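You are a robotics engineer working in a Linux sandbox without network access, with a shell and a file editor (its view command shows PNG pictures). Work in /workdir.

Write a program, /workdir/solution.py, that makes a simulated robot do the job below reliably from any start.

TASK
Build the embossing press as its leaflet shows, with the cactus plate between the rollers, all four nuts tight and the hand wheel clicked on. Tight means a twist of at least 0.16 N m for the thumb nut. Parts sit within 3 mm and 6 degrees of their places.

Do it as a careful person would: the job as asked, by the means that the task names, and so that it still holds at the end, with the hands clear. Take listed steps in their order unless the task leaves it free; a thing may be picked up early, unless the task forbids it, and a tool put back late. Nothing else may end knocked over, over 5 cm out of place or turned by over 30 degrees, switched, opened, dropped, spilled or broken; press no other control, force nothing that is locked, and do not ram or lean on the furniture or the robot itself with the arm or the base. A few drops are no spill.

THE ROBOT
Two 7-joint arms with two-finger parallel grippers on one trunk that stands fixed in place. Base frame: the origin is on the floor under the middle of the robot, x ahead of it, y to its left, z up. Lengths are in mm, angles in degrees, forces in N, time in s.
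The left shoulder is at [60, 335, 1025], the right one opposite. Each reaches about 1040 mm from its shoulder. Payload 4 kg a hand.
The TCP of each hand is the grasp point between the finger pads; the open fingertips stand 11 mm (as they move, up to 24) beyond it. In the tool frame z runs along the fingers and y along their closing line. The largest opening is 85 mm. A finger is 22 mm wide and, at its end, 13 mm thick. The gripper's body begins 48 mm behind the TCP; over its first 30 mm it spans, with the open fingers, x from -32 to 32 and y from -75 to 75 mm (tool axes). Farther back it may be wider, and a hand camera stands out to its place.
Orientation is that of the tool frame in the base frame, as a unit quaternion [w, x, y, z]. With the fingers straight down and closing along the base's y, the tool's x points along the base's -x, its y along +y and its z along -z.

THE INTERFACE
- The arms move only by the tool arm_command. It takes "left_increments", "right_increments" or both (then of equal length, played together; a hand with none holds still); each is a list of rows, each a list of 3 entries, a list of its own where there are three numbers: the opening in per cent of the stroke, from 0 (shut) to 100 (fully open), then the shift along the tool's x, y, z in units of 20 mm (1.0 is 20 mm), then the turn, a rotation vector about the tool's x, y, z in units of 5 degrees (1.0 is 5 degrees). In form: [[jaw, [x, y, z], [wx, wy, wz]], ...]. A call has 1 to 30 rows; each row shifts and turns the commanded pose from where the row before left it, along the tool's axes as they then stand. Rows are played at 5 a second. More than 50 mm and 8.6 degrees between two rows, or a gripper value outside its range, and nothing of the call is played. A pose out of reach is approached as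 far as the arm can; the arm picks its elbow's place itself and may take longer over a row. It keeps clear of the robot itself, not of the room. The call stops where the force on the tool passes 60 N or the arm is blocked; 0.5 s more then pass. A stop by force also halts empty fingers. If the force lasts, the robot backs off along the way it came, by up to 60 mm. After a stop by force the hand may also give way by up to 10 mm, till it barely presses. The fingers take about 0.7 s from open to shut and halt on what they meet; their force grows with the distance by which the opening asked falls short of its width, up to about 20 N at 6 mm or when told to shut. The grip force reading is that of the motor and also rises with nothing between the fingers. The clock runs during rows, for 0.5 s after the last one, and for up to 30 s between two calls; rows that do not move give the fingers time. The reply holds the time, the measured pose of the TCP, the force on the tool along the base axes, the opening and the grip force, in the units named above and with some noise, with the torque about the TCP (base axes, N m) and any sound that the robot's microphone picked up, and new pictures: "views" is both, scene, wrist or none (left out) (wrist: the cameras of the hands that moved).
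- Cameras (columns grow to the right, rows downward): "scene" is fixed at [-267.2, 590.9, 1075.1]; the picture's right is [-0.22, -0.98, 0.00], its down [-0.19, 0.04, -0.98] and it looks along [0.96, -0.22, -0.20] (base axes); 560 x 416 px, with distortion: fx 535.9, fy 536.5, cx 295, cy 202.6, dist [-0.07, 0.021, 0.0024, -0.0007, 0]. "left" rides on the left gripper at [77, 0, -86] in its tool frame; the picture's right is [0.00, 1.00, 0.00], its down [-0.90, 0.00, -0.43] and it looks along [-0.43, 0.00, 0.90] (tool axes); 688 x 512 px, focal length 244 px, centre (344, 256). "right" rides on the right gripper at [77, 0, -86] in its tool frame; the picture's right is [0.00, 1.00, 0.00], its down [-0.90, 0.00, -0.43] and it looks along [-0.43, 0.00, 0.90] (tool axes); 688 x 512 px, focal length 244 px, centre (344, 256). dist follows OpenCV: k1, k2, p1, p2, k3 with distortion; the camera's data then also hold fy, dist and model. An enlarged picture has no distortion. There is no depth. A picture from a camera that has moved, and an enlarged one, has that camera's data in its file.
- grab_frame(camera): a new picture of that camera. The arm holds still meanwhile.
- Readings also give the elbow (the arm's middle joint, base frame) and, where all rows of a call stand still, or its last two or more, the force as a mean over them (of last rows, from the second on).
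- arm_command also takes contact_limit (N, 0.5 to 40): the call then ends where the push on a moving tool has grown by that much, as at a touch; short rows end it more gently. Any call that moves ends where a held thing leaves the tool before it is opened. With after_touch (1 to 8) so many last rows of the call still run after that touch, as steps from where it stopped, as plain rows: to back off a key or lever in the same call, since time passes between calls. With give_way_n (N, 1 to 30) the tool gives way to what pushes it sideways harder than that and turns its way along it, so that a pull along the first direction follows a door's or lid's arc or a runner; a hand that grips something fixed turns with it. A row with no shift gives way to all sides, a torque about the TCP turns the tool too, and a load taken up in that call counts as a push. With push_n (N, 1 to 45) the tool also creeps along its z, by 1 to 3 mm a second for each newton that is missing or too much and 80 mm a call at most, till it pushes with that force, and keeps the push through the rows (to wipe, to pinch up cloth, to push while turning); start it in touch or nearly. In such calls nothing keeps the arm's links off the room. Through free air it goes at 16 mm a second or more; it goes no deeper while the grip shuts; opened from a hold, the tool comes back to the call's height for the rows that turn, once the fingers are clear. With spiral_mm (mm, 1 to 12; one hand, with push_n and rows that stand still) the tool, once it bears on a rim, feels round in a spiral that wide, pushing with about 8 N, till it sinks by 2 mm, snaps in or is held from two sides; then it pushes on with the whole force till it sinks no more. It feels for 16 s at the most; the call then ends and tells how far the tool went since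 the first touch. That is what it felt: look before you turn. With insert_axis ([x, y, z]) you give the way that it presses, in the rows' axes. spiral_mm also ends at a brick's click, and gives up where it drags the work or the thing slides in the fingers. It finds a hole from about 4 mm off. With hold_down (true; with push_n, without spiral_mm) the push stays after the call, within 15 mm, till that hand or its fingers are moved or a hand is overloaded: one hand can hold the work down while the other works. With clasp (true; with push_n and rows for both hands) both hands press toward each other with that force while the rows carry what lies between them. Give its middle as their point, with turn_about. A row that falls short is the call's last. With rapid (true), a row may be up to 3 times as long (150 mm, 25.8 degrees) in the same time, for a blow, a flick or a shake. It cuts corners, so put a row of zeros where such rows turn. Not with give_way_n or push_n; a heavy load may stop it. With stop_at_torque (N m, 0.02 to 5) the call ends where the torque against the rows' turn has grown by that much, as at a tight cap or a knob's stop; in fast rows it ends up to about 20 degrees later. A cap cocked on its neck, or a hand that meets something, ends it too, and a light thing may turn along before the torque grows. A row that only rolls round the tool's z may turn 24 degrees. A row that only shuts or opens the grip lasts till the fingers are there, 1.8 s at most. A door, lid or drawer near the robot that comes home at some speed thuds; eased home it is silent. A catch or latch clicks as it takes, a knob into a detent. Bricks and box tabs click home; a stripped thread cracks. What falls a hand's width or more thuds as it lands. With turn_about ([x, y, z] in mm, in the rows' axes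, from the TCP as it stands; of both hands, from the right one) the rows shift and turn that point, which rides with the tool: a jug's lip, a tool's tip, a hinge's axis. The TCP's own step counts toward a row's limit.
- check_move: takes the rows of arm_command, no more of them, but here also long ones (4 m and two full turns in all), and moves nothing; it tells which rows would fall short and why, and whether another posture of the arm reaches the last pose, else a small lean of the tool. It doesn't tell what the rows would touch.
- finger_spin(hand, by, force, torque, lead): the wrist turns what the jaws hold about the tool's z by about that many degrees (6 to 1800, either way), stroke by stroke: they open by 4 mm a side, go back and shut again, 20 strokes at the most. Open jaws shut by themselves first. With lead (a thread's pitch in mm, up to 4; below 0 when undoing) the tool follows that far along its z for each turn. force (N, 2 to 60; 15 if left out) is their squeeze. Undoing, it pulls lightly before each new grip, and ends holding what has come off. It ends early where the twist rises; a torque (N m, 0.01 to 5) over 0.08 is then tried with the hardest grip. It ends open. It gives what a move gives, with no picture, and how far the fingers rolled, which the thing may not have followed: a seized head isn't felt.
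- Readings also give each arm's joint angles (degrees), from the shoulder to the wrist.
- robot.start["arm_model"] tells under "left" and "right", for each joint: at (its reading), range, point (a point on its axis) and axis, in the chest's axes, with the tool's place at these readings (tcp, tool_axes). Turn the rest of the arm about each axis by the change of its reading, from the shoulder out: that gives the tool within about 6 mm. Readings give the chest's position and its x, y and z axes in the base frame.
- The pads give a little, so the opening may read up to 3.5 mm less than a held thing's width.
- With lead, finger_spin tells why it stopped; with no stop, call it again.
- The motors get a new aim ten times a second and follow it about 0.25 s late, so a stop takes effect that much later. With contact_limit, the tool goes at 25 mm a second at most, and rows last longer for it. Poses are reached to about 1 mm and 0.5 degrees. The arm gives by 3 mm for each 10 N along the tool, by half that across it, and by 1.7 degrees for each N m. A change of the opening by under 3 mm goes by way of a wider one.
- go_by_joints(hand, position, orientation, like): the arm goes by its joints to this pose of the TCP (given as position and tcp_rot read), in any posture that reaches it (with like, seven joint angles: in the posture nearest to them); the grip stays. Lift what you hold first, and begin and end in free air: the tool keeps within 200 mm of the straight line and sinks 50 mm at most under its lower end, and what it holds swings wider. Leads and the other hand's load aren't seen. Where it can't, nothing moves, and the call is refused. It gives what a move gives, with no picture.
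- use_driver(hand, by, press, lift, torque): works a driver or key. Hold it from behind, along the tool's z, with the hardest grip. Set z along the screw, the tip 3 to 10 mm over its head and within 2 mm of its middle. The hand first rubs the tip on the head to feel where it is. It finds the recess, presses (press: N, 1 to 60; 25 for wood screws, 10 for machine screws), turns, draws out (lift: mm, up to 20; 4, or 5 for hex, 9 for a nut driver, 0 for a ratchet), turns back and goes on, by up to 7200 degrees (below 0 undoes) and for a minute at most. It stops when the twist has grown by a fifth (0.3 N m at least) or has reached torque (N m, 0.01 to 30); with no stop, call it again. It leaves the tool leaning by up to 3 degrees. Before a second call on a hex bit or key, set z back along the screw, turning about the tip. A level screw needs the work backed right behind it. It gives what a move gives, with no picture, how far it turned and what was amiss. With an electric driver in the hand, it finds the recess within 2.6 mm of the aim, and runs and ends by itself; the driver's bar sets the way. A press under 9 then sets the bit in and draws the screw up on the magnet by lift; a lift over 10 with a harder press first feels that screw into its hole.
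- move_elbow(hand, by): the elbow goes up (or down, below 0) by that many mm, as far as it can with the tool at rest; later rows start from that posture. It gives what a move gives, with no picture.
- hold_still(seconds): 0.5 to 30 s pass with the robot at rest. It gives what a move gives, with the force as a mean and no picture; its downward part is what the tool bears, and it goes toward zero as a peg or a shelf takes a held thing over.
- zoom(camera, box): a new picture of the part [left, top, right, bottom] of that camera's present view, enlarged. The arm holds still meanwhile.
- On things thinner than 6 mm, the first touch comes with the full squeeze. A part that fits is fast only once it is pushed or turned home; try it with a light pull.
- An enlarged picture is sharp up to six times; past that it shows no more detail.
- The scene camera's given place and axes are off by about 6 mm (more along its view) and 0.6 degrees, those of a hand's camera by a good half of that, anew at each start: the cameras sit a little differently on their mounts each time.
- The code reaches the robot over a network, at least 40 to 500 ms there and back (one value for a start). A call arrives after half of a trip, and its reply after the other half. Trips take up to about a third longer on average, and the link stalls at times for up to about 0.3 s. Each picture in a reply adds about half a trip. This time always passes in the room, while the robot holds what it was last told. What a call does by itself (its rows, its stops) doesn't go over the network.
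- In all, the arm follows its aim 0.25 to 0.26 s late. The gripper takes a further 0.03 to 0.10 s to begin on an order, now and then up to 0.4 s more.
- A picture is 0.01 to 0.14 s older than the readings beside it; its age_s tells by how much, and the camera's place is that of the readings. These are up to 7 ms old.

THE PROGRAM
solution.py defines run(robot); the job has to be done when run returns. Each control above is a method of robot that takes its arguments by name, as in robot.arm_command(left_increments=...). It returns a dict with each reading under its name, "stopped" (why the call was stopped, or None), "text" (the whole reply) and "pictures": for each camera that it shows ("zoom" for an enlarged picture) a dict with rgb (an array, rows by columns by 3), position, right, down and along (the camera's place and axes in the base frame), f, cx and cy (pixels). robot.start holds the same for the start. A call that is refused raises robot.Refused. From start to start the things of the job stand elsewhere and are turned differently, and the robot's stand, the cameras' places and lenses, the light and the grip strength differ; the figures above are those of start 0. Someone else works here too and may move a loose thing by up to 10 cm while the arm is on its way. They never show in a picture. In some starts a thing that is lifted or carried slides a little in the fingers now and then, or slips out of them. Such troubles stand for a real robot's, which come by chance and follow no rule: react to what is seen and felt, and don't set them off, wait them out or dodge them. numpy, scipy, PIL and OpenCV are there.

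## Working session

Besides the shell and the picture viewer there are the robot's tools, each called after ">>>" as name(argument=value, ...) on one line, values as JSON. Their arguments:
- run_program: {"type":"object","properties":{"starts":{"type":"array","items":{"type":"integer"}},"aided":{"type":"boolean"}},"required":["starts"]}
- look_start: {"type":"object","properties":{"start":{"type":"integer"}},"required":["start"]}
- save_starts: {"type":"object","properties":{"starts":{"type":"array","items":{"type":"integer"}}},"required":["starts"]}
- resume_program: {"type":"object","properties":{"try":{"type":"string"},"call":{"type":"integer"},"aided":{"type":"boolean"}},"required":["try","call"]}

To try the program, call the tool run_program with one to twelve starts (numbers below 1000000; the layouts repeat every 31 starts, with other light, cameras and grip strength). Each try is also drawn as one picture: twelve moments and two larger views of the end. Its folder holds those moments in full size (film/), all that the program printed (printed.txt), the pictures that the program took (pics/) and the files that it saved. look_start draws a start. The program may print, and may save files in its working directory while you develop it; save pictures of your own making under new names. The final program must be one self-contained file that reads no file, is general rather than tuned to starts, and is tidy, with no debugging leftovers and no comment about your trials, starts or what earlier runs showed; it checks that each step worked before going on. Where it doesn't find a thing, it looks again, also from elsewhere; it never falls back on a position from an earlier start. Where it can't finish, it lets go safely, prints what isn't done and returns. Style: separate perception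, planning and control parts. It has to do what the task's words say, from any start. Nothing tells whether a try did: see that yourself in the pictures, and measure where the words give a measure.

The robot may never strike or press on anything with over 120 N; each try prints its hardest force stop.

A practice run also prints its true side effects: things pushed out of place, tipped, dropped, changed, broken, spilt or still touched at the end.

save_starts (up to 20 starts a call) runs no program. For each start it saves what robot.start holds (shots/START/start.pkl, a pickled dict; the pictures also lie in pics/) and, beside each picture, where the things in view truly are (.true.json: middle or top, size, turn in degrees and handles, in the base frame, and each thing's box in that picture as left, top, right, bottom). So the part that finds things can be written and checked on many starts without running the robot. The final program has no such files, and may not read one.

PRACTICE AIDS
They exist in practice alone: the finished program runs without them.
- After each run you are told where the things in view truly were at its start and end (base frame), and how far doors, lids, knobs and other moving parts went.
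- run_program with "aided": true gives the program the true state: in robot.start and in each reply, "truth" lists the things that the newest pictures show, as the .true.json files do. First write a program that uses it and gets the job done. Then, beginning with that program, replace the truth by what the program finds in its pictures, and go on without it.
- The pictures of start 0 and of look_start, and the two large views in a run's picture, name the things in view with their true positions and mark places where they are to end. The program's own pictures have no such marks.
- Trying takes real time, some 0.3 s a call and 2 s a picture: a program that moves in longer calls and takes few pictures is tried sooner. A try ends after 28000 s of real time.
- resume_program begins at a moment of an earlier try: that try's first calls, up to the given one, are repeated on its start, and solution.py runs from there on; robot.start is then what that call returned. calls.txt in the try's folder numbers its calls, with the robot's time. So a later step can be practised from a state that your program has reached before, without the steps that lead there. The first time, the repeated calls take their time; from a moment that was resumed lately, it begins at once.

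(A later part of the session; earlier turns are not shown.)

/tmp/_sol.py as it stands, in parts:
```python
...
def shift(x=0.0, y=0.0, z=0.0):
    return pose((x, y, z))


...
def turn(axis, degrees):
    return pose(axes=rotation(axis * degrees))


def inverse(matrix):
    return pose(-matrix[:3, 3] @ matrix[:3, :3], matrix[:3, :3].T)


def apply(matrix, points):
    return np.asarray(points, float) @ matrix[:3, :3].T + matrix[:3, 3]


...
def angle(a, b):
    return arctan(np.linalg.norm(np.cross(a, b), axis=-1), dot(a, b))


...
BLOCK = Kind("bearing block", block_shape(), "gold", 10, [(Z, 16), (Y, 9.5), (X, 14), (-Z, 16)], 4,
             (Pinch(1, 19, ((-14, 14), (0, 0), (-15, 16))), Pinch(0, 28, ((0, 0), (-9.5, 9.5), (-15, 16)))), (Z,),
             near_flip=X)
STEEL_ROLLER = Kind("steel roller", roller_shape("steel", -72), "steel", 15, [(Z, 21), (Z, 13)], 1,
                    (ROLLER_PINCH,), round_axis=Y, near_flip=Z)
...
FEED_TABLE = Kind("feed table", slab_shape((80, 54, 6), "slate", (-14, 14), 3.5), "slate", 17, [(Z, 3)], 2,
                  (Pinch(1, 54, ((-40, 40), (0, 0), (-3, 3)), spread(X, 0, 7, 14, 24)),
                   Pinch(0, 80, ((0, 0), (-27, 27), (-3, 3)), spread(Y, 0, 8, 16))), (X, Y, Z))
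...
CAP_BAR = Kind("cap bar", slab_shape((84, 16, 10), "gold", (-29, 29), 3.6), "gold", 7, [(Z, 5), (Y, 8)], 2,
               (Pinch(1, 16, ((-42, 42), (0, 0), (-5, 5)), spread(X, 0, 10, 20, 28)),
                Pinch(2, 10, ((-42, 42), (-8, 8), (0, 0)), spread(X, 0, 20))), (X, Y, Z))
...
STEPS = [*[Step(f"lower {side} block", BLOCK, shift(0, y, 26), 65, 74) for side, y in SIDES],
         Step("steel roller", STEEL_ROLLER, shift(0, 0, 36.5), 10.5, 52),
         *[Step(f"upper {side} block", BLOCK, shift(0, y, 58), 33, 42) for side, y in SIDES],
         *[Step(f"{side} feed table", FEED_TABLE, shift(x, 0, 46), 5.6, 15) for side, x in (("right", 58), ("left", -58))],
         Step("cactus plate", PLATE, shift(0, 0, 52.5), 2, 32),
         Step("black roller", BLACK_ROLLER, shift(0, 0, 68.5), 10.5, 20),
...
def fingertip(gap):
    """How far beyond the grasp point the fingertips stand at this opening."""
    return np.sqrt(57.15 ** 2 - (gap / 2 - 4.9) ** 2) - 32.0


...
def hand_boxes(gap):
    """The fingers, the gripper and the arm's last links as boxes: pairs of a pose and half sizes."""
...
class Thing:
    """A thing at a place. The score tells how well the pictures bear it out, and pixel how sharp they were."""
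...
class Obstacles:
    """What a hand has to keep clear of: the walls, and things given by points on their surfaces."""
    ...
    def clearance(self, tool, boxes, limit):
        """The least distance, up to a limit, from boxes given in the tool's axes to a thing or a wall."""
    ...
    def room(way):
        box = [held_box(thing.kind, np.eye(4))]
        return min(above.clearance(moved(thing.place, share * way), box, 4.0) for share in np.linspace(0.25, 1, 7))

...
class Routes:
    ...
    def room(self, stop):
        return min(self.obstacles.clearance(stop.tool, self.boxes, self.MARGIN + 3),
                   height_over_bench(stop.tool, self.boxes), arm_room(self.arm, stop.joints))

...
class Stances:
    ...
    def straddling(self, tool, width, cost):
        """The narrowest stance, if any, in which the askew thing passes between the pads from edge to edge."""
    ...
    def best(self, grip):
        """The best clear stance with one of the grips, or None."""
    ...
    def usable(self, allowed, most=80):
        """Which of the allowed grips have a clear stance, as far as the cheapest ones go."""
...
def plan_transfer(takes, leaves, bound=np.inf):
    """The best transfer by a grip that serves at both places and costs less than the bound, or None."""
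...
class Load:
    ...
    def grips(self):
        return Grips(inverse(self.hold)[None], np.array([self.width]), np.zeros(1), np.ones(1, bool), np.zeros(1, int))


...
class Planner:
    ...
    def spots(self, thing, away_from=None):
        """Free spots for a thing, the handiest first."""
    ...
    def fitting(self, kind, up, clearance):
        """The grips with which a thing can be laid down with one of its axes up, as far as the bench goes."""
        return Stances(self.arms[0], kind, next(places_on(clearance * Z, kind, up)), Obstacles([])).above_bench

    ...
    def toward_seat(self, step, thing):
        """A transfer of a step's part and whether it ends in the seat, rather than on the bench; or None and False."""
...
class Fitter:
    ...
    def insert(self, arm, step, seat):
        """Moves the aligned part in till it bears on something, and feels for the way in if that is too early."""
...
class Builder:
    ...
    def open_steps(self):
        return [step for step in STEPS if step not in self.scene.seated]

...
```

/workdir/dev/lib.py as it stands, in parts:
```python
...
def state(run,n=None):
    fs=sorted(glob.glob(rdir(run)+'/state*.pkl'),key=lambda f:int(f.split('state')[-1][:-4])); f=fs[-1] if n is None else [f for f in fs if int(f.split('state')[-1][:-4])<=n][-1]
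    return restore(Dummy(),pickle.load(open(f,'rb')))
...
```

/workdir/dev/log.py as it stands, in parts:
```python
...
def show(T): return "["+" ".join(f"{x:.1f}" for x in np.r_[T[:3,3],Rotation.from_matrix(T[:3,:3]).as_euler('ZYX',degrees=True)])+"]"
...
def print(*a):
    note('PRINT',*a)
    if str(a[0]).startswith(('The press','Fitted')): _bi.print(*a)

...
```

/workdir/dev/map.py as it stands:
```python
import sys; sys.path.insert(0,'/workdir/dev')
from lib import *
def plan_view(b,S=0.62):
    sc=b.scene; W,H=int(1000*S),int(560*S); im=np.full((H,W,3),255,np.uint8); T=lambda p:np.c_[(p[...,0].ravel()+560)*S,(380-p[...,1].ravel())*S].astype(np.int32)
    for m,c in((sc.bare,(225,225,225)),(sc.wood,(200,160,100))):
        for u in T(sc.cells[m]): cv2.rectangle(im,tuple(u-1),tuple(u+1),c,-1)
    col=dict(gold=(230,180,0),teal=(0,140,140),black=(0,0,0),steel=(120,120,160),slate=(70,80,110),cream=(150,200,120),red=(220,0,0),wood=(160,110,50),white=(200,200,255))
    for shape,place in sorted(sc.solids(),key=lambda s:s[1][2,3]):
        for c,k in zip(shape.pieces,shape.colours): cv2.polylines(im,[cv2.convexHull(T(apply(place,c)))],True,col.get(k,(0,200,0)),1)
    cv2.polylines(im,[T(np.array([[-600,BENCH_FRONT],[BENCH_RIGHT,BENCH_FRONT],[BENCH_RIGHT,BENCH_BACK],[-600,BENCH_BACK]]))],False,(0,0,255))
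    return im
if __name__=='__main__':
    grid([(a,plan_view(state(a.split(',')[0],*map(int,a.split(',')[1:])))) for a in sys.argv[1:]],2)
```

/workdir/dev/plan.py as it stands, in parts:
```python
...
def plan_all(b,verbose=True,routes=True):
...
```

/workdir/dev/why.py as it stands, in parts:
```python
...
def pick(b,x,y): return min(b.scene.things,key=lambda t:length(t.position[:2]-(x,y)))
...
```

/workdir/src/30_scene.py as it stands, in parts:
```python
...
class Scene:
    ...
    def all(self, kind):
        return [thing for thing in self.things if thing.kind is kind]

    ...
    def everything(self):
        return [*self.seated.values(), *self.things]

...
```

```bash
cd /workdir && export OMP_NUM_THREADS=1 OPENBLAS_NUM_THREADS=1 && cat > /tmp/p1.py <<'E'
import sys; sys.path.insert(0,'/workdir/dev')
from plan import *
r,*n=sys.argv[1].split(','); plan_all(state(r,*map(int,n)),True)
E
python3 /tmp/p1.py 023_start125,21 > /tmp/a.txt & python3 /tmp/p1.py 023_start119,21 > /tmp/b.txt; wait; cut -c1-220 /tmp/a.txt | head -24;  cut -c1-220 /tmp/b.txt | sed -n 1,40p; grep -h "STAGING\|TRANSFER\|STEP" runs/023_start119/log.txt | cut -c1-260 | grep -A2 "cap bar"
```

```text
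  lower back block STAGE bearing block [242. -66. -73.] skew 0 left w28 grip [  0.  -14.9 -19.4] tilt 38 53 open 16 9 cost 126 firm True to [197. -96.  10.  -0.  -0. -90.] 4s
  lower back block STAGE bearing block [197. -96.  -0.] skew 0 right w28 grip [ 0.  22.5 17.3] tilt 37 53 open 16 9 cost 96 firm True to [215.  36.  16. 120.   0.   0.] 10s
  lower back block [ 142. -102.] right w19 grip [-0.  0. 27.] tilt 11 0 open 16 16 cost 14 firm True to [ 0. 40. 26.  0.  0.  0.] 10s
  lower front block [  -6. -109.] right w19 grip [-0.  0. 27.] tilt 0 0 open 16 16 cost 8 firm True to [  0. -40.  26.   0.   0.   0.] 11s
  steel roller [-179.  -27.] right w26 grip [  0.   -0.  -19.6] tilt 0 0 open 16 9 cost 6 firm True to [  0.   0.  36. 180.   0. 180.] 12s
  upper back block [189. -46.] right w19 grip [-0.  0. 20.] tilt 0 0 open 16 16 cost 8 firm True to [ 0. 40. 58.  0.  0.  0.] 13s
  upper front block [215.  36.] right w19 grip [-0.  0. 20.] tilt 0 0 open 16 16 cost 7 firm True to [  0. -40.  58.   0.   0.   0.] 14s
  right feed table STAGE cap bar [ 302.  -33. -141.] skew 0 right w16 grip [  0.    0.  -21.1] tilt 15 0 open 16 16 cost 11 firm True to [215.  36.   5.  90.   0. 180.] 17s
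  right feed table TROUBLE the feed table can't be taken hold of [array([347., -41.,   3., -28.,  -0.,  -0.]), array([-275.,  153.,   14.,   -8.,    1.,    0.])] 127s
  right feed table FAILED 127s
  left feed table TROUBLE no feed table can be found [] 127s
  left feed table FAILED 127s
  cactus plate STAGE cactus plate [-16. 107.  -5.] skew 0 right w52 grip [-52.3   0.   21.4] tilt 15 15 open 16 16 cost 103 firm False to [281.  42.   3.  90.   0.   0.] 132s
  cactus plate STAGE hand wheel [282. 128. -11.] skew 0 right w55 grip [ 0.  -5.  -8.5] tilt 0 0 open 16 16 cost 2 firm True to [-121.  -87.   28.  180.    0.  180.] 135s
  cactus plate [281.  42.] right w52 grip [-58.    0.   20.1] tilt 0 0 open 16 16 cost 45 firm True to [ 0.  0. 52.  0.  0.  0.] 137s
  black roller [-240.   -3.] right w26 grip [  0.   -5.3 -19.9] tilt 15 15 open 16 16 cost 27 firm True to [   0.    0.   68. -180.    0. -180.] 139s
  back cap bar [215.  36.] right w16 grip [ 28.    0.  -24.1] tilt 0 0 open 16 16 cost 24 firm True to [  0.  40.  80. 180.   0. 180.] 143s
  front cap bar STAGE cap bar [-361.  209.  -78.] skew 0 left w16 grip [-23.5   0.  -23.4] tilt 30 30 open 16 16 cost 103 firm True to [215.  36.   5.  30.   0. 180.] 148s
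  front cap bar [215.  36.] right w16 grip [ 28.    0.  -24.1] tilt 0 0 open 16 16 cost 25 firm True to [  0. -40.  80. 180.   0. 180.] 153s
  thumb nut 1 STAGE thumb nut [-244.  128.  180.] skew 0 left w24 grip [ 0.  -1.4 19.5] tilt 8 8 open 16 16 cost 29 firm True to [ 80. -96.   7. 165.   0.   0.] 164s
  thumb nut 1 [ 80. -96.] right w24 grip [ 0.   0.  22.7] tilt 0 0 open 16 16 cost 1 firm True to [-29.  40.  92.  30.   0.   0.] 167s
  thumb nut 2 STAGE thumb nut [-360.  122.  180.] skew 0 left w24 grip [ 0.   4.  26.7] tilt 0 0 open 16 16 cost 60 firm False to [ 80. -96.   7.  90.   0.   0.] 176s
  thumb nut 2 [ 80. -96.] right w24 grip [ 0.   0.  22.7] tilt 0 0 open 16 16 cost 1 firm True to [29. 40. 92. 15.  0.  0.] 179s
  thumb nut 3 STAGE thumb nut [-261.  241.  180.] skew 0 left w24 grip [ 0.  12.7 21. ] tilt 23 22 open 16 16 cost 51 firm True to [ 80. -96.   7. 150.   0.   0.] 186s
  lower back block [263. -76.] right w19 grip [-0.  0. 27.] tilt 0 0 open 16 16 cost 10 firm True to [ 0. 40. 26.  0.  0.  0.] 1s
  lower front block [230.  -4.] right w19 grip [-0.  0. 27.] tilt 0 0 open 16 16 cost 9 firm True to [  0. -40.  26.   0.   0.   0.] 2s
  steel roller [-221.  -23.] right w26 grip [  0.   -0.  -20.6] tilt 0 0 open 16 9 cost 6 firm True to [  0.   0.  36. 180.   0. 180.] 3s
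  upper back block [-109. -102.] right w19 grip [-0.  0. 20.] tilt 0 0 open 16 16 cost 8 firm True to [ 0. 40. 58.  0.  0.  0.] 5s
  upper front block [257.  47.] right w19 grip [-0.  0. 20.] tilt 0 0 open 16 16 cost 7 firm True to [  0. -40.  58.   0.   0.   0.] 6s
  right feed table STAGE feed table [ 332.  138. -103.] skew 60 right w54 grip [ 24.    0.  -18.7] tilt 0 0 open 31 16 cost 31 firm True to [170. -63.   3.  90.   0. 180.] 10s
  right feed table [170. -63.] right w54 grip [  0.    0.  -18.7] tilt 0 0 open 16 16 cost 4 firm True to [ 58.   0.  46. 180.   0. 180.] 10s
  left feed table STAGE feed table [-289.  119.  -98.] skew 0 left w54 grip [ -8.7   0.  -21. ] tilt 12 22 open 16 16 cost 75 firm False to [170. -63.   3.  30.   0. 180.] 12s
  left feed table [170. -63.] right w54 grip [  0.    0.  -18.7] tilt 0 0 open 16 16 cost 6 firm True to [-58.   0.  46. 180.   0. 180.] 13s
  cactus plate [  0. 114.] right w52 grip [-58.    0.   19.1] tilt 0 0 open 16 16 cost 55 firm True to [ 0.  0. 52.  0.  0.  0.] 15s
  black roller [-285.   -7.] right w26 grip [  0.   -5.1 -18.9] tilt 15 15 open 16 16 cost 27 firm True to [   0.    0.   68. -180.    0. -180.] 17s
  back cap bar [90. 62.] right w16 grip [-31.1   0.  -23.9] tilt 8 7 open 16 16 cost 39 firm True to [ -0.  40.  80.   0.   0. 180.] 19s
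  front cap bar TROUBLE the cap bar can't be taken hold of [array([-280.,  280.,    5.,  -58.,   -0.,   -0.])] 28s
  front cap bar FAILED 28s
  thumb nut 1 STAGE thumb nut [-273.   86. -180.] skew 0 left w24 grip [ 0.   4.  19.7] tilt 0 0 open 16 16 cost 21 firm True to [-151.  -60.    7.  -30.    0.    0.] 35s
  thumb nut 1 [-151.  -60.] right w24 grip [ 0.   0.  22.7] tilt 0 0 open 16 16 cost 1 firm True to [-29.  40.  92.  15.   0.   0.] 37s
  thumb nut 2 STAGE thumb nut [-359.  114. -180.] skew 0 right w24 grip [ 0.  12.3 20.3] tilt 45 45 open 9 16 cost 67 firm True to [-151.  -60.    7.  180.    0.    0.] 42s
  thumb nut 2 [-151.  -60.] right w24 grip [ 0.   0.  22.7] tilt 0 0 open 16 16 cost 0 firm True to [29. 40. 92. 15.  0.  0.] 45s
  thumb nut 3 STAGE thumb nut [-236.  208. -180.] skew 0 left w24 grip [ 0.   4.7 21. ] tilt 23 22 open 16 16 cost 46 firm True to [-151.  -60.    7.  105.    0.    0.] 50s
  thumb nut 3 [-151.  -60.] right w24 grip [ 0.   0.  22.7] tilt 0 0 open 16 16 cost 1 firm True to [-29. -40.  92.  15.   0.   0.] 52s
  thumb nut 4 STAGE thumb nut [-317.  172. -180.] skew 0 left w24 grip [ 0.   1.6 21. ] tilt 15 15 open 16 16 cost 36 firm True to [-151.  -60.    7.  135.    0.    0.] 58s
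  thumb nut 4 [-151.  -60.] right w24 grip [ 0.   0.  22.7] tilt 0 0 open 16 16 cost 1 firm True to [ 29. -40.  92.  15.   0.   0.] 60s
  hand wheel [245. 112.] right w55 grip [  0.   -2.2 -16.4] tilt 8 8 open 16 16 cost 14 firm True to [  0. -71.  36. 180.   0. 180.] 66s
  stagings 6 75s
STEP back cap bar 304
TRANSFER right [-31.1 0.0 -23.9 180.0 -7.5 0.0] [121.2 61.5 29.0 -7.5 7.5 180.0] [-31.1 40.0 103.9 -180.0 7.5 -180.0] [ 0.  0. 30.] 32 32 38.2076830842077
STEP front cap bar 327
STAGING cap bar left [-27.1 0.0 -22.3 0.0 37.5 0.0] [-269.2 257.5 27.3 107.2 -37.5 179.8] [159.5 -86.5 27.3 60.0 -37.5 180.0] 44.0 96.90018465146109
STEP front cap bar 347
TRANSFER right [28.0 0.0 -24.1 0.0 0.0 0.0] [189.3 -36.5 28.9 60.1 0.3 -179.9] [-28.0 -40.0 104.1 180.0 0.0 180.0] [ 0.  0. 30.] 32 32 24.494466826841954
STEP thumb nut 1 371
```

```bash
cd /workdir && cat src/40_planning.py
```

```text
# ======================================================================================
# Planning: reach, clearance and paths
# ======================================================================================

UPPER_ARM, FOREARM, HAND = 421.0, 314.4, 309.5
JOINT_RADIUS = 62.0
LIFT = 30.0
WALLS = np.array([[-1, 0, 0, BENCH_RIGHT - 4], [0, -1, 0, BENCH_BACK - 4]])


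def links(shoulder, joints):
    """The poses of the elbow, the wrist and the tool at these joint angles."""
    azimuth, lean, swivel, flex, twist, bend, roll = joints
    elbow = shoulder @ turn(Z, azimuth) @ turn(Y, lean) @ turn(Z, swivel) @ shift(z=UPPER_ARM)
    wrist = elbow @ turn(Y, flex) @ shift(z=FOREARM) @ turn(Z, twist)
    return elbow, wrist, wrist @ turn(Y, bend) @ shift(z=HAND) @ turn(Z, 180 + roll)


class Posture:
    """How an arm stands, elbow up, with its tool at a pose or at each of a stack of poses.

    spare tells how far it is from its nearest limit; below 0 the pose is out of reach.
    """

    def __init__(self, shoulder, tool):
        tool = inverse(shoulder) @ tool
        fingers = tool[..., :3, 2]
        wrist = tool[..., :3, 3] - HAND * fingers
        stretch, azimuth = np.linalg.norm(wrist, axis=-1), heading(wrist)
        along = (UPPER_ARM ** 2 - FOREARM ** 2 + stretch ** 2) / (2 * stretch)
        lean = angle(wrist, Z) - np.degrees(np.arccos(np.minimum(along / UPPER_ARM, 1)))
        elbow = UPPER_ARM * (np.sin(np.radians(lean))[..., None] * level(azimuth) + np.cos(np.radians(lean))[..., None] * Z)
        forearm, sideways = unit(wrist - elbow), level(azimuth + 90)
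        twist = arctan(dot(fingers, sideways), dot(fingers, np.cross(sideways, forearm)))
        bend = angle(forearm, fingers)
        self.roll = -arctan(dot(forearm, tool[..., :3, 1]), dot(forearm, tool[..., :3, 0]))
        self.joints = np.stack([azimuth, lean, 0 * lean, angle(elbow, forearm), twist, bend, self.roll], -1)
        self.spare = np.min([(722 - stretch) / 2, (stretch - 290) / 2, 111 - bend, bend - 20, 125 - abs(twist),
                             163 - abs(self.roll), 120 - abs(azimuth)], 0)


class Obstacles:
    """What a hand has to keep clear of: the walls, and things given by points on their surfaces."""

    def __init__(self, clouds):
        points = np.vstack([np.zeros((0, 3)), *clouds])
        self.points = points[points[:, 2].argsort()]
        self.heights = self.points[:, 2].copy()

    def near(self, point, radius, above=-np.inf):
        return Obstacles([self.points[(np.linalg.norm(self.points - point, axis=1) < radius) & (self.heights > above)]])

    def clearance(self, tool, boxes, limit):
        """The least distance, up to a limit, from boxes given in the tool's axes to a thing or a wall."""
        places, halves = (np.array(column) for column in zip(*boxes))
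        centres, axes = places[:, :3, 3], places[:, :3, :3]
        planes = np.vstack([WALLS, (0, 0, 1, 0)]) @ tool
        gaps = (planes[:, 3] + centres @ planes[:, :3].T - (abs(planes[:, :3] @ axes) * halves[:, None]).sum(2)).min(0)
        extents = (abs(axes) * halves[:, None]).sum(2) + limit
        local = apply(inverse(tool), self.points[self.heights.searchsorted(gaps[-1] - limit):])
        for k, (low, high) in enumerate(zip((centres - extents).min(0), (centres + extents).max(0))):
            local = local[(local[:, k] > low) & (local[:, k] < high)]
        box, point = np.nonzero((abs(local - centres[:, None]) < extents[:, None]).all(2))
        beyond = abs(np.einsum("ij,ijk->ik", local[point] - centres[box], axes[box])) - halves[box]
        distances = np.linalg.norm(np.maximum(beyond, 0), axis=1) + np.minimum(beyond.max(1), 0)
        return float(min(gaps[:-1].min(), distances.min(initial=limit)))


def height_over_bench(tool, boxes):
    """How far the lowest of the boxes is above the bench, for a tool pose or a stack of them."""
    up = tool[..., 2, :3]
    return tool[..., 2, 3] + np.min([up @ place[:3, 3] - abs(up @ place[:3, :3]) @ half for place, half in boxes], 0)


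def bones(shoulder, joints):
    """Points along an arm, from its shoulder to its tool."""
    points = [link[:3, 3] for link in (shoulder, *links(shoulder, joints))]
    return np.vstack([np.linspace(a, b, 6) for a, b in itertools.pairwise(points)])


def arm_room(arm, joints):
    """How clear an arm's elbow and wrist are of the walls, and its links of the trunk and the resting arm."""
    points = bones(arm.shoulder, joints)
    walls = (points[[5, 11]] @ WALLS[:, :3].T + WALLS[:, 3]).min() - JOINT_RADIUS
    return min(walls, np.linalg.norm(points[:, None] - arm.beside, axis=2).min() - 2 * JOINT_RADIUS)


def held_box(kind, hold):
    """A box round a thing in the hand; hold is the thing's pose in the tool's axes."""
    low, high = kind.shape.corners.min(0), kind.shape.corners.max(0)
    return hold @ pose((low + high) / 2), (high - low) / 2


def lift_for(thing, obstacles):
    """The straight move that lifts a thing clear: upward, and aslant where something overhangs it."""
    def room(way):
        box = [held_box(thing.kind, np.eye(4))]
        return min(above.clearance(moved(thing.place, share * way), box, 4.0) for share in np.linspace(0.25, 1, 7))

    above = obstacles.near(thing.position, thing.kind.radius + 60, thing.position[2] + 3)
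    ways = [LIFT * Z] + [LIFT * Z + aside * level(a) for aside in (7, 14, 24) for a in range(0, 360, 45)]
    return max(ways, key=lambda way: room(way) - 0.06 * length(way[:2]))


@dataclass
class Stop:
    """A pose of the tool on a route, with the arm's joint angles there."""
    tool: np.ndarray
    joints: np.ndarray


class Routes:
    """Finds a clear way for an arm to a goal, as low as may be, as a list of poses for moves by the joints.

    Near an end that has less room than the margin, so much room is enough. A load is kept over the bench.
    """

    MARGIN = 12.0
    OPEN_AIR = np.array([0, -70, 200])

    def __init__(self, arm, goal, obstacles):
        self.arm, self.shoulder, self.boxes, self.obstacles = arm, arm.shoulder, arm.boxes, obstacles
        self.ends = Stop(arm.aim, arm.joints), Stop(goal, Posture(arm.shoulder, goal).joints)
        self.brink = min(BENCH_FRONT + 40, arm.aim[1, 3] - 20, goal[1, 3] - 20) if arm.load else -np.inf
        self.needs = [self.room(end) - 1.5 for end in self.ends]

    def first(self):
        """The first clear way, or None."""
        goal, hand = self.ends[1].tool, hand_boxes(round(self.arm.gap))
        if min(height_over_bench(goal, hand), self.obstacles.clearance(goal, hand, 1)) < -2:
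            return None
        for tight, tools in itertools.product((80, np.inf), self.plain()):
            stops = [self.stop(tool) for tool in tools if min(difference(tool, end.tool)[0] for end in self.ends) > 5]
            way = [self.ends[0], *stops, self.ends[1]]
            if all(stops) and all(self.passable(*leg, tight) for leg in itertools.pairwise(way)):
                return [stop.tool for stop in way[1:]]
        way = self.explored()
        return way and [stop.tool for stop in self.shortened(way)[1:]]

    def stop(self, tool):
        posture = Posture(self.shoulder, tool)
        return Stop(tool, posture.joints) if posture.spare > -2 else None

    def room(self, stop):
        return min(self.obstacles.clearance(stop.tool, self.boxes, self.MARGIN + 3),
                   height_over_bench(stop.tool, self.boxes), arm_room(self.arm, stop.joints))

    def passable(self, a, b, tight=np.inf):
        """Whether the joints can swing evenly from one stop to the other. The ends are tight within a distance."""
        errors = [stop.tool[:3, 3] - links(self.shoulder, stop.joints)[2][:3, 3] for stop in (a, b)]
        count = int(max(abs(b.joints - a.joints).max() / 6, difference(a.tool, b.tool)[0] / 14)) + 2
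        for share in sorted(np.arange(1, count + 1) / count, key=lambda share: round(share * count) % 4):
            joints = a.joints + share * (b.joints - a.joints)
            tool = moved(links(self.shoulder, joints)[2], errors[0] + share * (errors[1] - errors[0]))
            needs = [need for end, need in zip(self.ends, self.needs) if length((tool - end.tool)[:3, 3]) < tight]
            sinks = tool[2, 3] < min(a.tool[2, 3], b.tool[2, 3]) - 45
            if sinks or tool[1, 3] < self.brink or self.room(Stop(tool, joints)) < min([self.MARGIN, *needs]):
                return False
        return True

    def lifted(self, tool, height):
        """The pose raised to a height, and drawn in as far as the arm's reach needs."""
        tool = moved(tool, max(0.0, height - tool[2, 3]) * Z)
        inward = unit((self.shoulder - tool)[:3, 3] * [1, 1, 0])
        return moved(tool, 2.2 * max(0.0, 1 - Posture(self.shoulder, tool).spare) * inward)

    def plain(self):
        """Yields the poses between the ends of the plain ways: straight, lifted, and along the bench's front."""
        start, goal = (end.tool for end in self.ends)
        yield []
        for height in min(start[2, 3], goal[2, 3]) + np.array([25, 50, 85, 130, 190, 260]):
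            first, last = self.lifted(start, height), self.lifted(goal, height)
            yield from ([first], [last], [first, last])
            out, back = (pose((np.clip(tool[0, 3], -260, 120), -40, height), tool[:3, :3]) for tool in (start, goal))
            for middle in ([out], [back], [out, back]):
                yield from (middle, [first, *middle, last])

    def explored(self):
        """A way made of short steps that grow at random from both ends toward open air till two meet, or None."""
        random = np.random.default_rng(0)
        trees = [[[end]] for end in self.ends]
        for side in (0, 1) * 200:
            own, other = trees[side], trees[1 - side][-1]
            way = own[-1 - int(len(own) * random.random() ** 4)]
            tool = way[-1].tool
            step = 25 * unit(self.OPEN_AIR - tool[:3, 3]) + random.normal(0, 20, 3)
            stop = self.stop(pose(tool[:3, 3] + step, rotation(random.normal(0, 6, 3)) @ tool[:3, :3]))
            if stop and self.passable(way[-1], stop):
                own.append([*way, stop])
                if self.passable(stop, other[-1]):
                    return other + own[-1][::-1] if side else own[-1] + other[::-1]
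        return None

    def shortened(self, way):
        if len(way) < 3:
            return way
        farthest = next((k for k in range(len(way) - 1, 1, -1) if self.passable(way[0], way[k], 250)), 1)
        return way[:1] + self.shortened(way[farthest:])


@functools.cache
def glances():
    """Directions from a camera to its target, each with tool axes that show the target above the fingers."""
    sights = [-Z] + [rotation(slant * level(a)) @ -Z for slant in (12, 24, 36, 48) for a in range(0, 360, 30)]
    turns = [CAMERA[:3, :3] @ rotation(bearing * Y) @ rotation(elevation * X)
             for elevation, bearing in ((28, 0), (20, 0), (12, 0), (15, 30), (15, -30))]
    found = [(sight, pointing(sight, level(azimuth + 7)) @ rotation(90 * Z) @ camera.T)
             for sight in sights for azimuth in range(0, 360, 20) for camera in turns]
    return tuple(np.array(column) for column in zip(*found))


def viewpoints(arm, points, distance, obstacles, hidden, earlier=(), wish=None):
    """Yields tool poses from which the hand's camera sees the points, the most fitting first.

    hidden tells what share of the points things hide from an eye. The camera keeps away from the
    lines of sight of the earlier eyes. wish adds a cost for tool poses and their postures.
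    """
    target = points.mean(0)
    sights, axes = glances()
    tools = pose(target - distance * sights - axes @ CAMERA[:3, 3], axes)
    cameras, posture = tools @ CAMERA, Posture(arm.shoulder, tools)
    right, down, depth = np.moveaxis((points - cameras[:, None, :3, 3]) @ cameras[:, :3, :3], 2, 0)
    lost = ((down > 0.09 * depth) | (down < -depth) | (abs(right) > 1.35 * depth)).mean(1)
    cost = (200 * lost + 0.6 * angle(sights, -Z) + 0.3 * angle(axes[:, :, 2], -Z) + 2 * np.maximum(0, 12 - posture.spare)
            + abs(posture.joints - arm.joints).max(1) / 5 + (wish(tools, posture) if wish else 0))
    for eye in earlier:
        cost += 3 * np.maximum(0, 32 - angle(sights, unit(target - eye)))
    distinct, which = np.unique(sights, axis=0, return_inverse=True)
    cost += 150 * np.array([hidden(points, target - distance * sight) for sight in distinct])[which.ravel()]
    boxes = hand_boxes(FULL_GAP)
    usable = np.nonzero((posture.spare > 2) & (height_over_bench(tools, boxes) > 35))[0]
    for k in usable[cost[usable].argsort()][:600]:
        if arm_room(arm, posture.joints[k]) > 20 and obstacles.clearance(tools[k], boxes, 20) >= 20:
            yield tools[k]


def parking_poses(arm):
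    """Poses that keep an idle arm out of the other's way, the most fitting first."""
    rated = []
    for azimuth in range(-70, 41, 10):
        direction = level(azimuth * arm.outward)
        tool = arm.shoulder @ pose(310 * direction + 60 * Z, pointing(-Z, direction))
        rated.append((-Obstacles([]).clearance(tool, hand_boxes(FULL_GAP), 110) - 0.2 * azimuth, azimuth, tool))
    return [tool for _, _, tool in sorted(rated)]


def rest_of_robot(other):
    """Points on the trunk and on the other arm at its rest."""
    trunk = apply(other.base, np.linspace((0, 0, 900), (0, 0, 1400), 8))
    return np.vstack([trunk, bones(other.shoulder, Posture(other.shoulder, parking_poses(other)[0]).joints)])
```

```bash
cd /workdir && export OMP_NUM_THREADS=1 OPENBLAS_NUM_THREADS=1 && cat > /tmp/d1.py <<'E'
import sys; sys.path.insert(0,'/workdir/dev')
from why import *
b=state('023_start125',214); pl=b.planner
step=b.open_steps()[0]; print(step.name)
for th in b.scene.all(FEED_TABLE):
    print(show(th.place), [s.round() for s in pl.spots(th)])
    seats=pl.seats(step,th); print('seats',np.isfinite(seats.least).sum(),seats.usable(True).sum())
    t=time.time(); tr,ts=pl.toward_seat(step,th); print(ts,tr and (tr.arm.side,tr.width,tr.cost,show(tr.place)),time.time()-t)
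E
cat > /tmp/d2.py <<'E'
import sys; sys.path.insert(0,'/workdir/dev')
from why import *
b=state('023_start119',327); pl=b.planner; th=pick(b,-280,280)
named=[(t.kind.name,t.cloud) for t in b.scene.everything() if t is not th]
for k,takes in enumerate(pl.takes(th)):
    if k not in (3,9): continue
    s=takes[1]
    for g in np.argsort(s.least+s.grips.costs)[:40:2]:
        tool=s.places[s.costs[g].argmin()]@s.grips.tools[g]; w=s.grips.widths[g]
        across,_,along=apply(inverse(tool),s.askew.points).T
        st=s.straddling(tool,w,0)
        print(k,show(tool).round(),s.grips.tools[g][:3,3].round(1),'across',[ (lambda a:(a.min().round(),a.max().round()) if len(a) else None)(across[along<fingertip(w)-d]) for d in (3,1.5)],[(x.opening,round(x.lead,1),round(s.room(x,w,5),1)) for x in st],
          {n:round(c,1) for n,pts in named if (c:=Obstacles([pts]).clearance(tool,hand_boxes(w+20),3))<1})
E
python3 /tmp/d1.py > /tmp/a.txt 2>&1 & python3 /tmp/d2.py > /tmp/b.txt 2>&1; wait; cat /tmp/a.txt /tmp/b.txt; grep -n "def free_spots" -A28 src/30_scene.py; grep -n "def shut_at_depth" -A14 src/60_arm.py
```

```text
right feed table
[345.83 -39.93   2.79 -27.81  -0.09  -0.06] [array([245.,  30.,   0.]), array([239.,   0.,   0.]), array([227.,  54.,   0.]), array([212.,  27.,   0.]), array([275.,  36.,   0.]), array([326., 237.,   0.])]
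seats 1941 80
True ('right', np.int64(54), np.float64(24.28454562752767), array([ 58.,   0.,  46., 180.,   0., 180.])) 0.17204809188842773
[-275.47  152.93   14.35   -8.15    0.97    0.41] [array([245.,  30.,   0.]), array([212.,  27.,   0.]), array([227.,  54.,   0.]), array([239.,   0.,   0.]), array([275.,  36.,   0.]), array([326., 237.,   0.])]
seats 1941 80
False ('left', np.int64(54), np.float64(72.30727337630226), array([212.,  27.,  12.,  30.,   0., 180.])) 19.4670090675354
3 [-277.  269.   26.  107.  -45. -180.] [-11.3   0.  -21.3] across [(np.float64(-41.0), np.float64(-1.0)), (np.float64(-41.0), np.float64(1.0))] [] {}
3 [-272.  254.   27.  107.  -37. -180.] [-27.1   0.  -22.3] across [(np.float64(-29.0), np.float64(0.0)), (np.float64(-29.0), np.float64(2.0))] [] {}
3 [-276.  268.   27.  -73.   45.  180.] [-12.   0. -22.] across [(np.float64(2.0), np.float64(41.0)), (np.float64(1.0), np.float64(41.0))] [] {}
3 [-272.  254.   27.  -73.   37.  180.] [-27.1   0.  -22.3] across [(np.float64(-0.0), np.float64(29.0)), (np.float64(-2.0), np.float64(29.0))] [] {}
3 [-275.  265.   25.  107.  -52. -180.] [-15.4   0.  -19.5] across [(np.float64(-36.0), np.float64(-2.0)), (np.float64(-36.0), np.float64(-0.0))] [] {}
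3 [-274.  260.   26.  107.  -45. -180.] [-21.3   0.  -21.3] across [(np.float64(-34.0), np.float64(-2.0)), (np.float64(-34.0), np.float64(0.0))] [] {}
3 [-276.  268.   28.  -73.   45.  180.] [-12.7   0.  -22.7] across [(np.float64(3.0), np.float64(41.0)), (np.float64(2.0), np.float64(41.0))] [] {}
3 [-278.  273.   27.  107.  -37. -180.] [ -7.1   0.  -22.3] across [(np.float64(-45.0), np.float64(0.0)), (np.float64(-45.0), np.float64(2.0))] [] {}
3 [-279.  278.   27.  107.  -45. -180.] [ -2.   0. -22.] across [(np.float64(-48.0), np.float64(-2.0)), (np.float64(-48.0), np.float64(-1.0))] [] {}
3 [-273.  259.   27.  107.  -45. -180.] [-22.   0. -22.] across [(np.float64(-34.0), np.float64(-2.0)), (np.float64(-34.0), np.float64(-1.0))] [] {}
3 [-269.  244.   27.  107.  -37. -180.] [-37.1   0.  -22.3] across [(np.float64(-21.0), np.float64(0.0)), (np.float64(-21.0), np.float64(2.0))] [] {}
3 [-273.  259.   27.  -73.   45.  180.] [-22.   0. -22.] across [(np.float64(2.0), np.float64(34.0)), (np.float64(1.0), np.float64(34.0))] [] {}
3 [-279.  277.   28.  107.  -45. -180.] [ -2.7   0.  -22.7] across [(np.float64(-48.0), np.float64(-3.0)), (np.float64(-48.0), np.float64(-1.0))] [] {}
3 [-272.  253.   29.  107.  -37. -180.] [-28.3   0.  -23.9] across [(np.float64(-29.0), np.float64(-3.0)), (np.float64(-29.0), np.float64(-0.0))] [] {}
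3 [-278.  273.   27.  -73.   37.  180.] [ -7.1   0.  -22.3] across [(np.float64(-0.0), np.float64(45.0)), (np.float64(-2.0), np.float64(45.0))] [] {}
3 [-278.  273.   28.  107.  -37. -180.] [ -7.7   0.  -23.1] across [(np.float64(-45.0), np.float64(-1.0)), (np.float64(-45.0), np.float64(1.0))] [] {}
3 [-269.  244.   27.  -73.   37.  180.] [-37.1   0.  -22.3] across [(np.float64(-0.0), np.float64(21.0)), (np.float64(-2.0), np.float64(21.0))] [] {}
3 [-274.  262.   29.  -73.   37.  180.] [-18.3   0.  -23.9] across [(np.float64(3.0), np.float64(37.0)), (np.float64(0.0), np.float64(37.0))] [] {}
3 [-279.  277.   28.  -73.   45.  180.] [ -2.7   0.  -22.7] across [(np.float64(3.0), np.float64(48.0)), (np.float64(1.0), np.float64(48.0))] [] {}
3 [-272.  253.   29.  -73.   37.  180.] [-28.3   0.  -23.9] across [(np.float64(3.0), np.float64(29.0)), (np.float64(0.0), np.float64(29.0))] [] {}
9 [-280.  273.   27.   92.  -37. -180.] [ -7.1   0.  -22.3] across [(np.float64(-43.0), np.float64(0.0)), (np.float64(-43.0), np.float64(2.0))] [] {}
9 [-280.  272.   28.   92.  -37. -180.] [ -7.7   0.  -23.1] across [(np.float64(-43.0), np.float64(-1.0)), (np.float64(-43.0), np.float64(1.0))] [] {}
9 [-280.  283.   27.   92.  -37. -180.] [  2.9   0.  -22.3] across [(np.float64(-51.0), np.float64(0.0)), (np.float64(-51.0), np.float64(2.0))] [] {}
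9 [-279.  263.   27.  -88.   37.  180.] [-17.1   0.  -22.3] across [(np.float64(0.0), np.float64(35.0)), (np.float64(-2.0), np.float64(35.0))] [] {}
9 [-280.  272.   28.  -88.   37.  180.] [ -7.7   0.  -23.1] across [(np.float64(1.0), np.float64(43.0)), (np.float64(-1.0), np.float64(43.0))] [] {}
9 [-279.  253.   27.   92.  -37. -180.] [-27.1   0.  -22.3] across [(np.float64(-27.0), np.float64(0.0)), (np.float64(-27.0), np.float64(2.0))] [] {}
9 [-279.  246.   28.   92.  -30. -180.] [-33.5   0.  -23.4] across [(np.float64(-20.0), np.float64(1.0)), (np.float64(-20.0), np.float64(4.0))] [] {}
9 [-280.  272.   29.  -88.   37.  180.] [ -8.3   0.  -23.9] across [(np.float64(2.0), np.float64(43.0)), (np.float64(0.0), np.float64(43.0))] [] {}
9 [-279.  262.   28.  -88.   37.  180.] [-17.7   0.  -23.1] across [(np.float64(1.0), np.float64(35.0)), (np.float64(-1.0), np.float64(35.0))] [] {}
9 [-279.  256.   29.   92.  -30. -180.] [-24.    0.  -24.3] across [(np.float64(-29.0), np.float64(-1.0)), (np.float64(-29.0), np.float64(2.0))] [] {}
9 [-279.  253.   27.  -88.   37.  180.] [-27.1   0.  -22.3] across [(np.float64(-0.0), np.float64(27.0)), (np.float64(-2.0), np.float64(27.0))] [] {}
9 [-279.  256.   28.  -88.   30.  180.] [-23.5   0.  -23.4] across [(np.float64(-1.0), np.float64(29.0)), (np.float64(-4.0), np.float64(29.0))] [] {}
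9 [-279.  246.   29.   92.  -30. -180.] [-34.    0.  -24.3] across [(np.float64(-18.0), np.float64(-1.0)), (np.float64(-20.0), np.float64(2.0))] [] {}
9 [-279.  262.   29.  -88.   37.  180.] [-18.3   0.  -23.9] across [(np.float64(2.0), np.float64(35.0)), (np.float64(0.0), np.float64(35.0))] [] {}
9 [-280.  291.   27.   92.  -37. -180.] [ 10.9   0.  -22.3] across [(np.float64(-57.0), np.float64(0.0)), (np.float64(-57.0), np.float64(2.0))] [] {}
9 [-280.  282.   29.  -88.   37.  180.] [  1.7   0.  -23.9] across [(np.float64(3.0), np.float64(51.0)), (np.float64(1.0), np.float64(51.0))] [] {}
9 [-279.  252.   29.   92.  -37. -180.] [-28.3   0.  -23.9] across [(np.float64(-27.0), np.float64(-2.0)), (np.float64(-27.0), np.float64(-0.0))] [] {}
9 [-279.  256.   29.  -88.   30.  180.] [-24.    0.  -24.3] across [(np.float64(1.0), np.float64(29.0)), (np.float64(-2.0), np.float64(29.0))] [] {}
9 [-278.  243.   27.   92.  -37. -180.] [-37.1   0.  -22.3] across [(np.float64(-19.0), np.float64(0.0)), (np.float64(-19.0), np.float64(2.0))] [] {}
9 [-279.  246.   29.  -88.   30.  180.] [-34.    0.  -24.3] across [(np.float64(1.0), np.float64(18.0)), (np.float64(-2.0), np.float64(20.0))] [] {}
232:    def free_spots(self, radius, without=()):
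233-        """Well-spaced points of bare bench with so much room round them, each with the room that it has."""
234-        free = np.pad(self.bare & ~self.wood, 1)
235-        for shape, place in self.solids(without):
236-            outline = cv2.convexHull(((apply(place, shape.corners) - self.cells[0, 0])[:, :2] / self.CELL + 1).astype(np.float32))
237-            free &= paint([outline[:, 0]], free.shape[::-1]) == 0
238-        room = depth_within(free)[1:-1, 1:-1] * self.CELL
239-        spots = []
240-        while room.max() > radius:
241-            peak = np.unravel_index(room.argmax(), room.shape)
242-            spots.append((self.cells[peak], room[peak]))
243-            room[np.linalg.norm(self.cells - self.cells[peak], axis=2) < 30] = 0
244-        return spots
245-
246-    def blockers(self, views, point, radius):
247-        """The solids that may hide something round a point."""
248-        def in_the_way(view, corners):
249-            pixels, reach = view.project(corners) - view.project(point), radius / view.pixel_size(point)
250-            return (pixels.max(0) > -reach).all() and (pixels.min(0) < reach).all()
251-
252-        return [(shape, place) for shape, place in self.solids()
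253-                if any(in_the_way(view, apply(place, shape.corners)) for view in views)]
254-
255-    def bench_pixels(self, view):
256-        """The pixels that show the bench top or what lies on it."""
257-        pixels = np.stack(np.meshgrid(*[np.arange(0, n, 4) + 1.5 for n in view.size]), -1)
258-        x, y, _ = np.moveaxis(view.cast(pixels, 0), 2, 0)
259-        on_top = (x > self.cells[0, 0, 0]) & (x < BENCH_RIGHT) & (y > BENCH_FRONT + 3) & (y < BENCH_BACK)
260-        mask = cv2.resize(on_top.astype(np.float32), tuple(view.size), interpolation=cv2.INTER_NEAREST) * view.clear
108:    def shut_at_depth(self, width):
109-        """Shuts the fingers to a width step by step, drawing the hand back so that their tips keep their depth."""
110-        for gap in np.linspace(self.opening, width, int((self.opening - width) / 7) + 2)[1:]:
111-            drawn_back = self.aim @ shift(z=fingertip(self.opening) - fingertip(gap))
112-            self.opening = float(gap)
113-            self.play([drawn_back] * 2)
114-
115-    def go_by_joints(self, goal, halvings=3):
116-        """Swings the joints evenly to a pose, ending with the elbow up; tells whether the robot would.
117-
118-        A swing that it refuses as a whole is tried in two halves.
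119-        """
120-        target, joints = inverse(self.base) @ goal, Posture(self.shoulder, goal).joints
121-        x, y, z, w = Rotation.from_matrix(target[:3, :3]).as_quat().tolist()
122-        try:
```

```bash
cd /workdir && export OMP_NUM_THREADS=1 OPENBLAS_NUM_THREADS=1 && cat > /tmp/d1.py <<'E'
import sys; sys.path.insert(0,'/workdir/dev')
from why import *
b=state('023_start125',21); pl=b.planner; sc=b.scene
for st in STEPS[:5]:
    sc.seated[st]=Thing(st.kind,st.seat)
sc.things=[t for t in sc.things if t.kind not in (BLOCK,STEEL_ROLLER)]
bar=pick(b,302,-33); sc.things.remove(bar); sc.things.append(Thing(CAP_BAR,shift(215,36,5)@turn(Z,90)))
step=b.open_steps()[0]; print(step.name)
for th in b.scene.all(FEED_TABLE):
    print(show(th.place), [s.round() for s in pl.spots(th)])
    seats=pl.seats(step,th); print('seats',np.isfinite(seats.least).sum(),seats.usable(True).sum())
    takes=next(pl.takes(th)); 
    for s in takes:
        u=s.usable(True); print(s.arm.side,u.sum(),[(s.grips.tools[g][:3,3].round().tolist(),round(angle(s.best(g).tool[:3,2],-Z)),seats.best(g) is not None, np.isfinite(seats.least[g])) for g in np.nonzero(u)[0][:12]])
    print(plan_transfer(takes[0],seats))
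    for up,c in itertools.product([Z],pl.CLEARANCES): print(c,[s.usable(pl.fitting(th.kind,Z,c)).sum() for s in takes])
E
python3 /tmp/d1.py; python3 dev/map.py 023_start125,21
```

```text
right feed table
[346.74 -40.9    2.95 -27.72  -0.04  -0.  ] [array([281.,  42.,   0.]), array([326., 237.,   0.]), array([311., 264.,   0.]), array([290., 240.,   0.]), array([287., 282.,   0.]), array([329., 288.,   0.])]
seats 1941 80
right 35 [([-27.0, 0.0, -22.0], 8, True, np.True_), ([-27.0, 0.0, -21.0], 8, True, np.True_), ([-17.0, 0.0, -22.0], 8, True, np.True_), ([-17.0, 0.0, -21.0], 8, True, np.True_), ([-17.0, 0.0, -20.0], 8, True, np.True_), ([-10.0, 0.0, -22.0], 8, True, np.True_), ([-10.0, 0.0, -21.0], 8, True, np.True_), ([-10.0, 0.0, -20.0], 8, True, np.True_), ([-30.0, 0.0, -22.0], 15, True, np.True_), ([-30.0, 0.0, -21.0], 15, True, np.True_), ([-20.0, 0.0, -22.0], 15, True, np.True_), ([-20.0, 0.0, -21.0], 15, True, np.True_)]
left 0 []
Transfer(arm=<lib.Arm object at 0x7f767d36e0d0>, hold=array([[-0.99,  0.  ,  0.13, -6.94],
       [ 0.  , -1.  ,  0.  ,  0.  ],
       [ 0.13,  0.  ,  0.99, 20.62],
       [ 0.  ,  0.  ,  0.  ,  1.  ]]), width=np.int64(54), take=Stance(tool=array([[ -0.88,   0.47,   0.12, 338.25],
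       [  0.46,   0.89,  -0.06, -36.44],
       [ -0.13,  -0.  ,  -0.99,  22.48],
       [  0.  ,   0.  ,   0.  ,   1.  ]]), opening=np.int64(70), cost=np.float64(7.886546618409283), lead=0.0), lift=array([-24.,   0.,  30.]), leave=Stance(tool=array([[ 0.99,  0.  , -0.13, 67.57],
       [ 0.  , -1.  ,  0.  ,  0.  ],
       [-0.13,  0.  , -0.99, 65.54],
       [ 0.  ,  0.  ,  0.  ,  1.  ]]), opening=np.int64(70), cost=np.float64(6.177059837049798), lead=0.0), firm=np.True_, cost=np.float64(23.13066004526099))
0 [np.int64(35), np.int64(0)]
4 [np.int64(35), np.int64(0)]
9 [np.int64(35), np.int64(0)]
[-275.47  152.93   14.35   -8.15    0.97    0.41] [array([281.,  42.,   0.]), array([326., 237.,   0.]), array([290., 240.,   0.]), array([311., 264.,   0.]), array([287., 282.,   0.]), array([329., 288.,   0.])]
seats 1941 80
right 0 []
left 76 [([0.0, 2.0, -14.0], 23, False, np.False_), ([0.0, 3.0, -13.0], 23, False, np.False_), ([0.0, 3.0, -12.0], 23, False, np.False_), ([0.0, 3.0, -11.0], 23, False, np.False_), ([0.0, 4.0, -10.0], 23, False, np.False_), ([0.0, 4.0, -9.0], 23, False, np.False_), ([0.0, 5.0, -8.0], 23, False, np.False_), ([0.0, 5.0, -7.0], 23, False, np.False_), ([0.0, 5.0, -7.0], 23, False, np.False_), ([0.0, 6.0, -6.0], 23, False, np.False_), ([0.0, 6.0, -5.0], 23, False, np.False_), ([0.0, 6.0, -4.0], 23, False, np.False_)]
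None
0 [np.int64(0), np.int64(12)]
4 [np.int64(0), np.int64(36)]
9 [np.int64(0), np.int64(66)]
```

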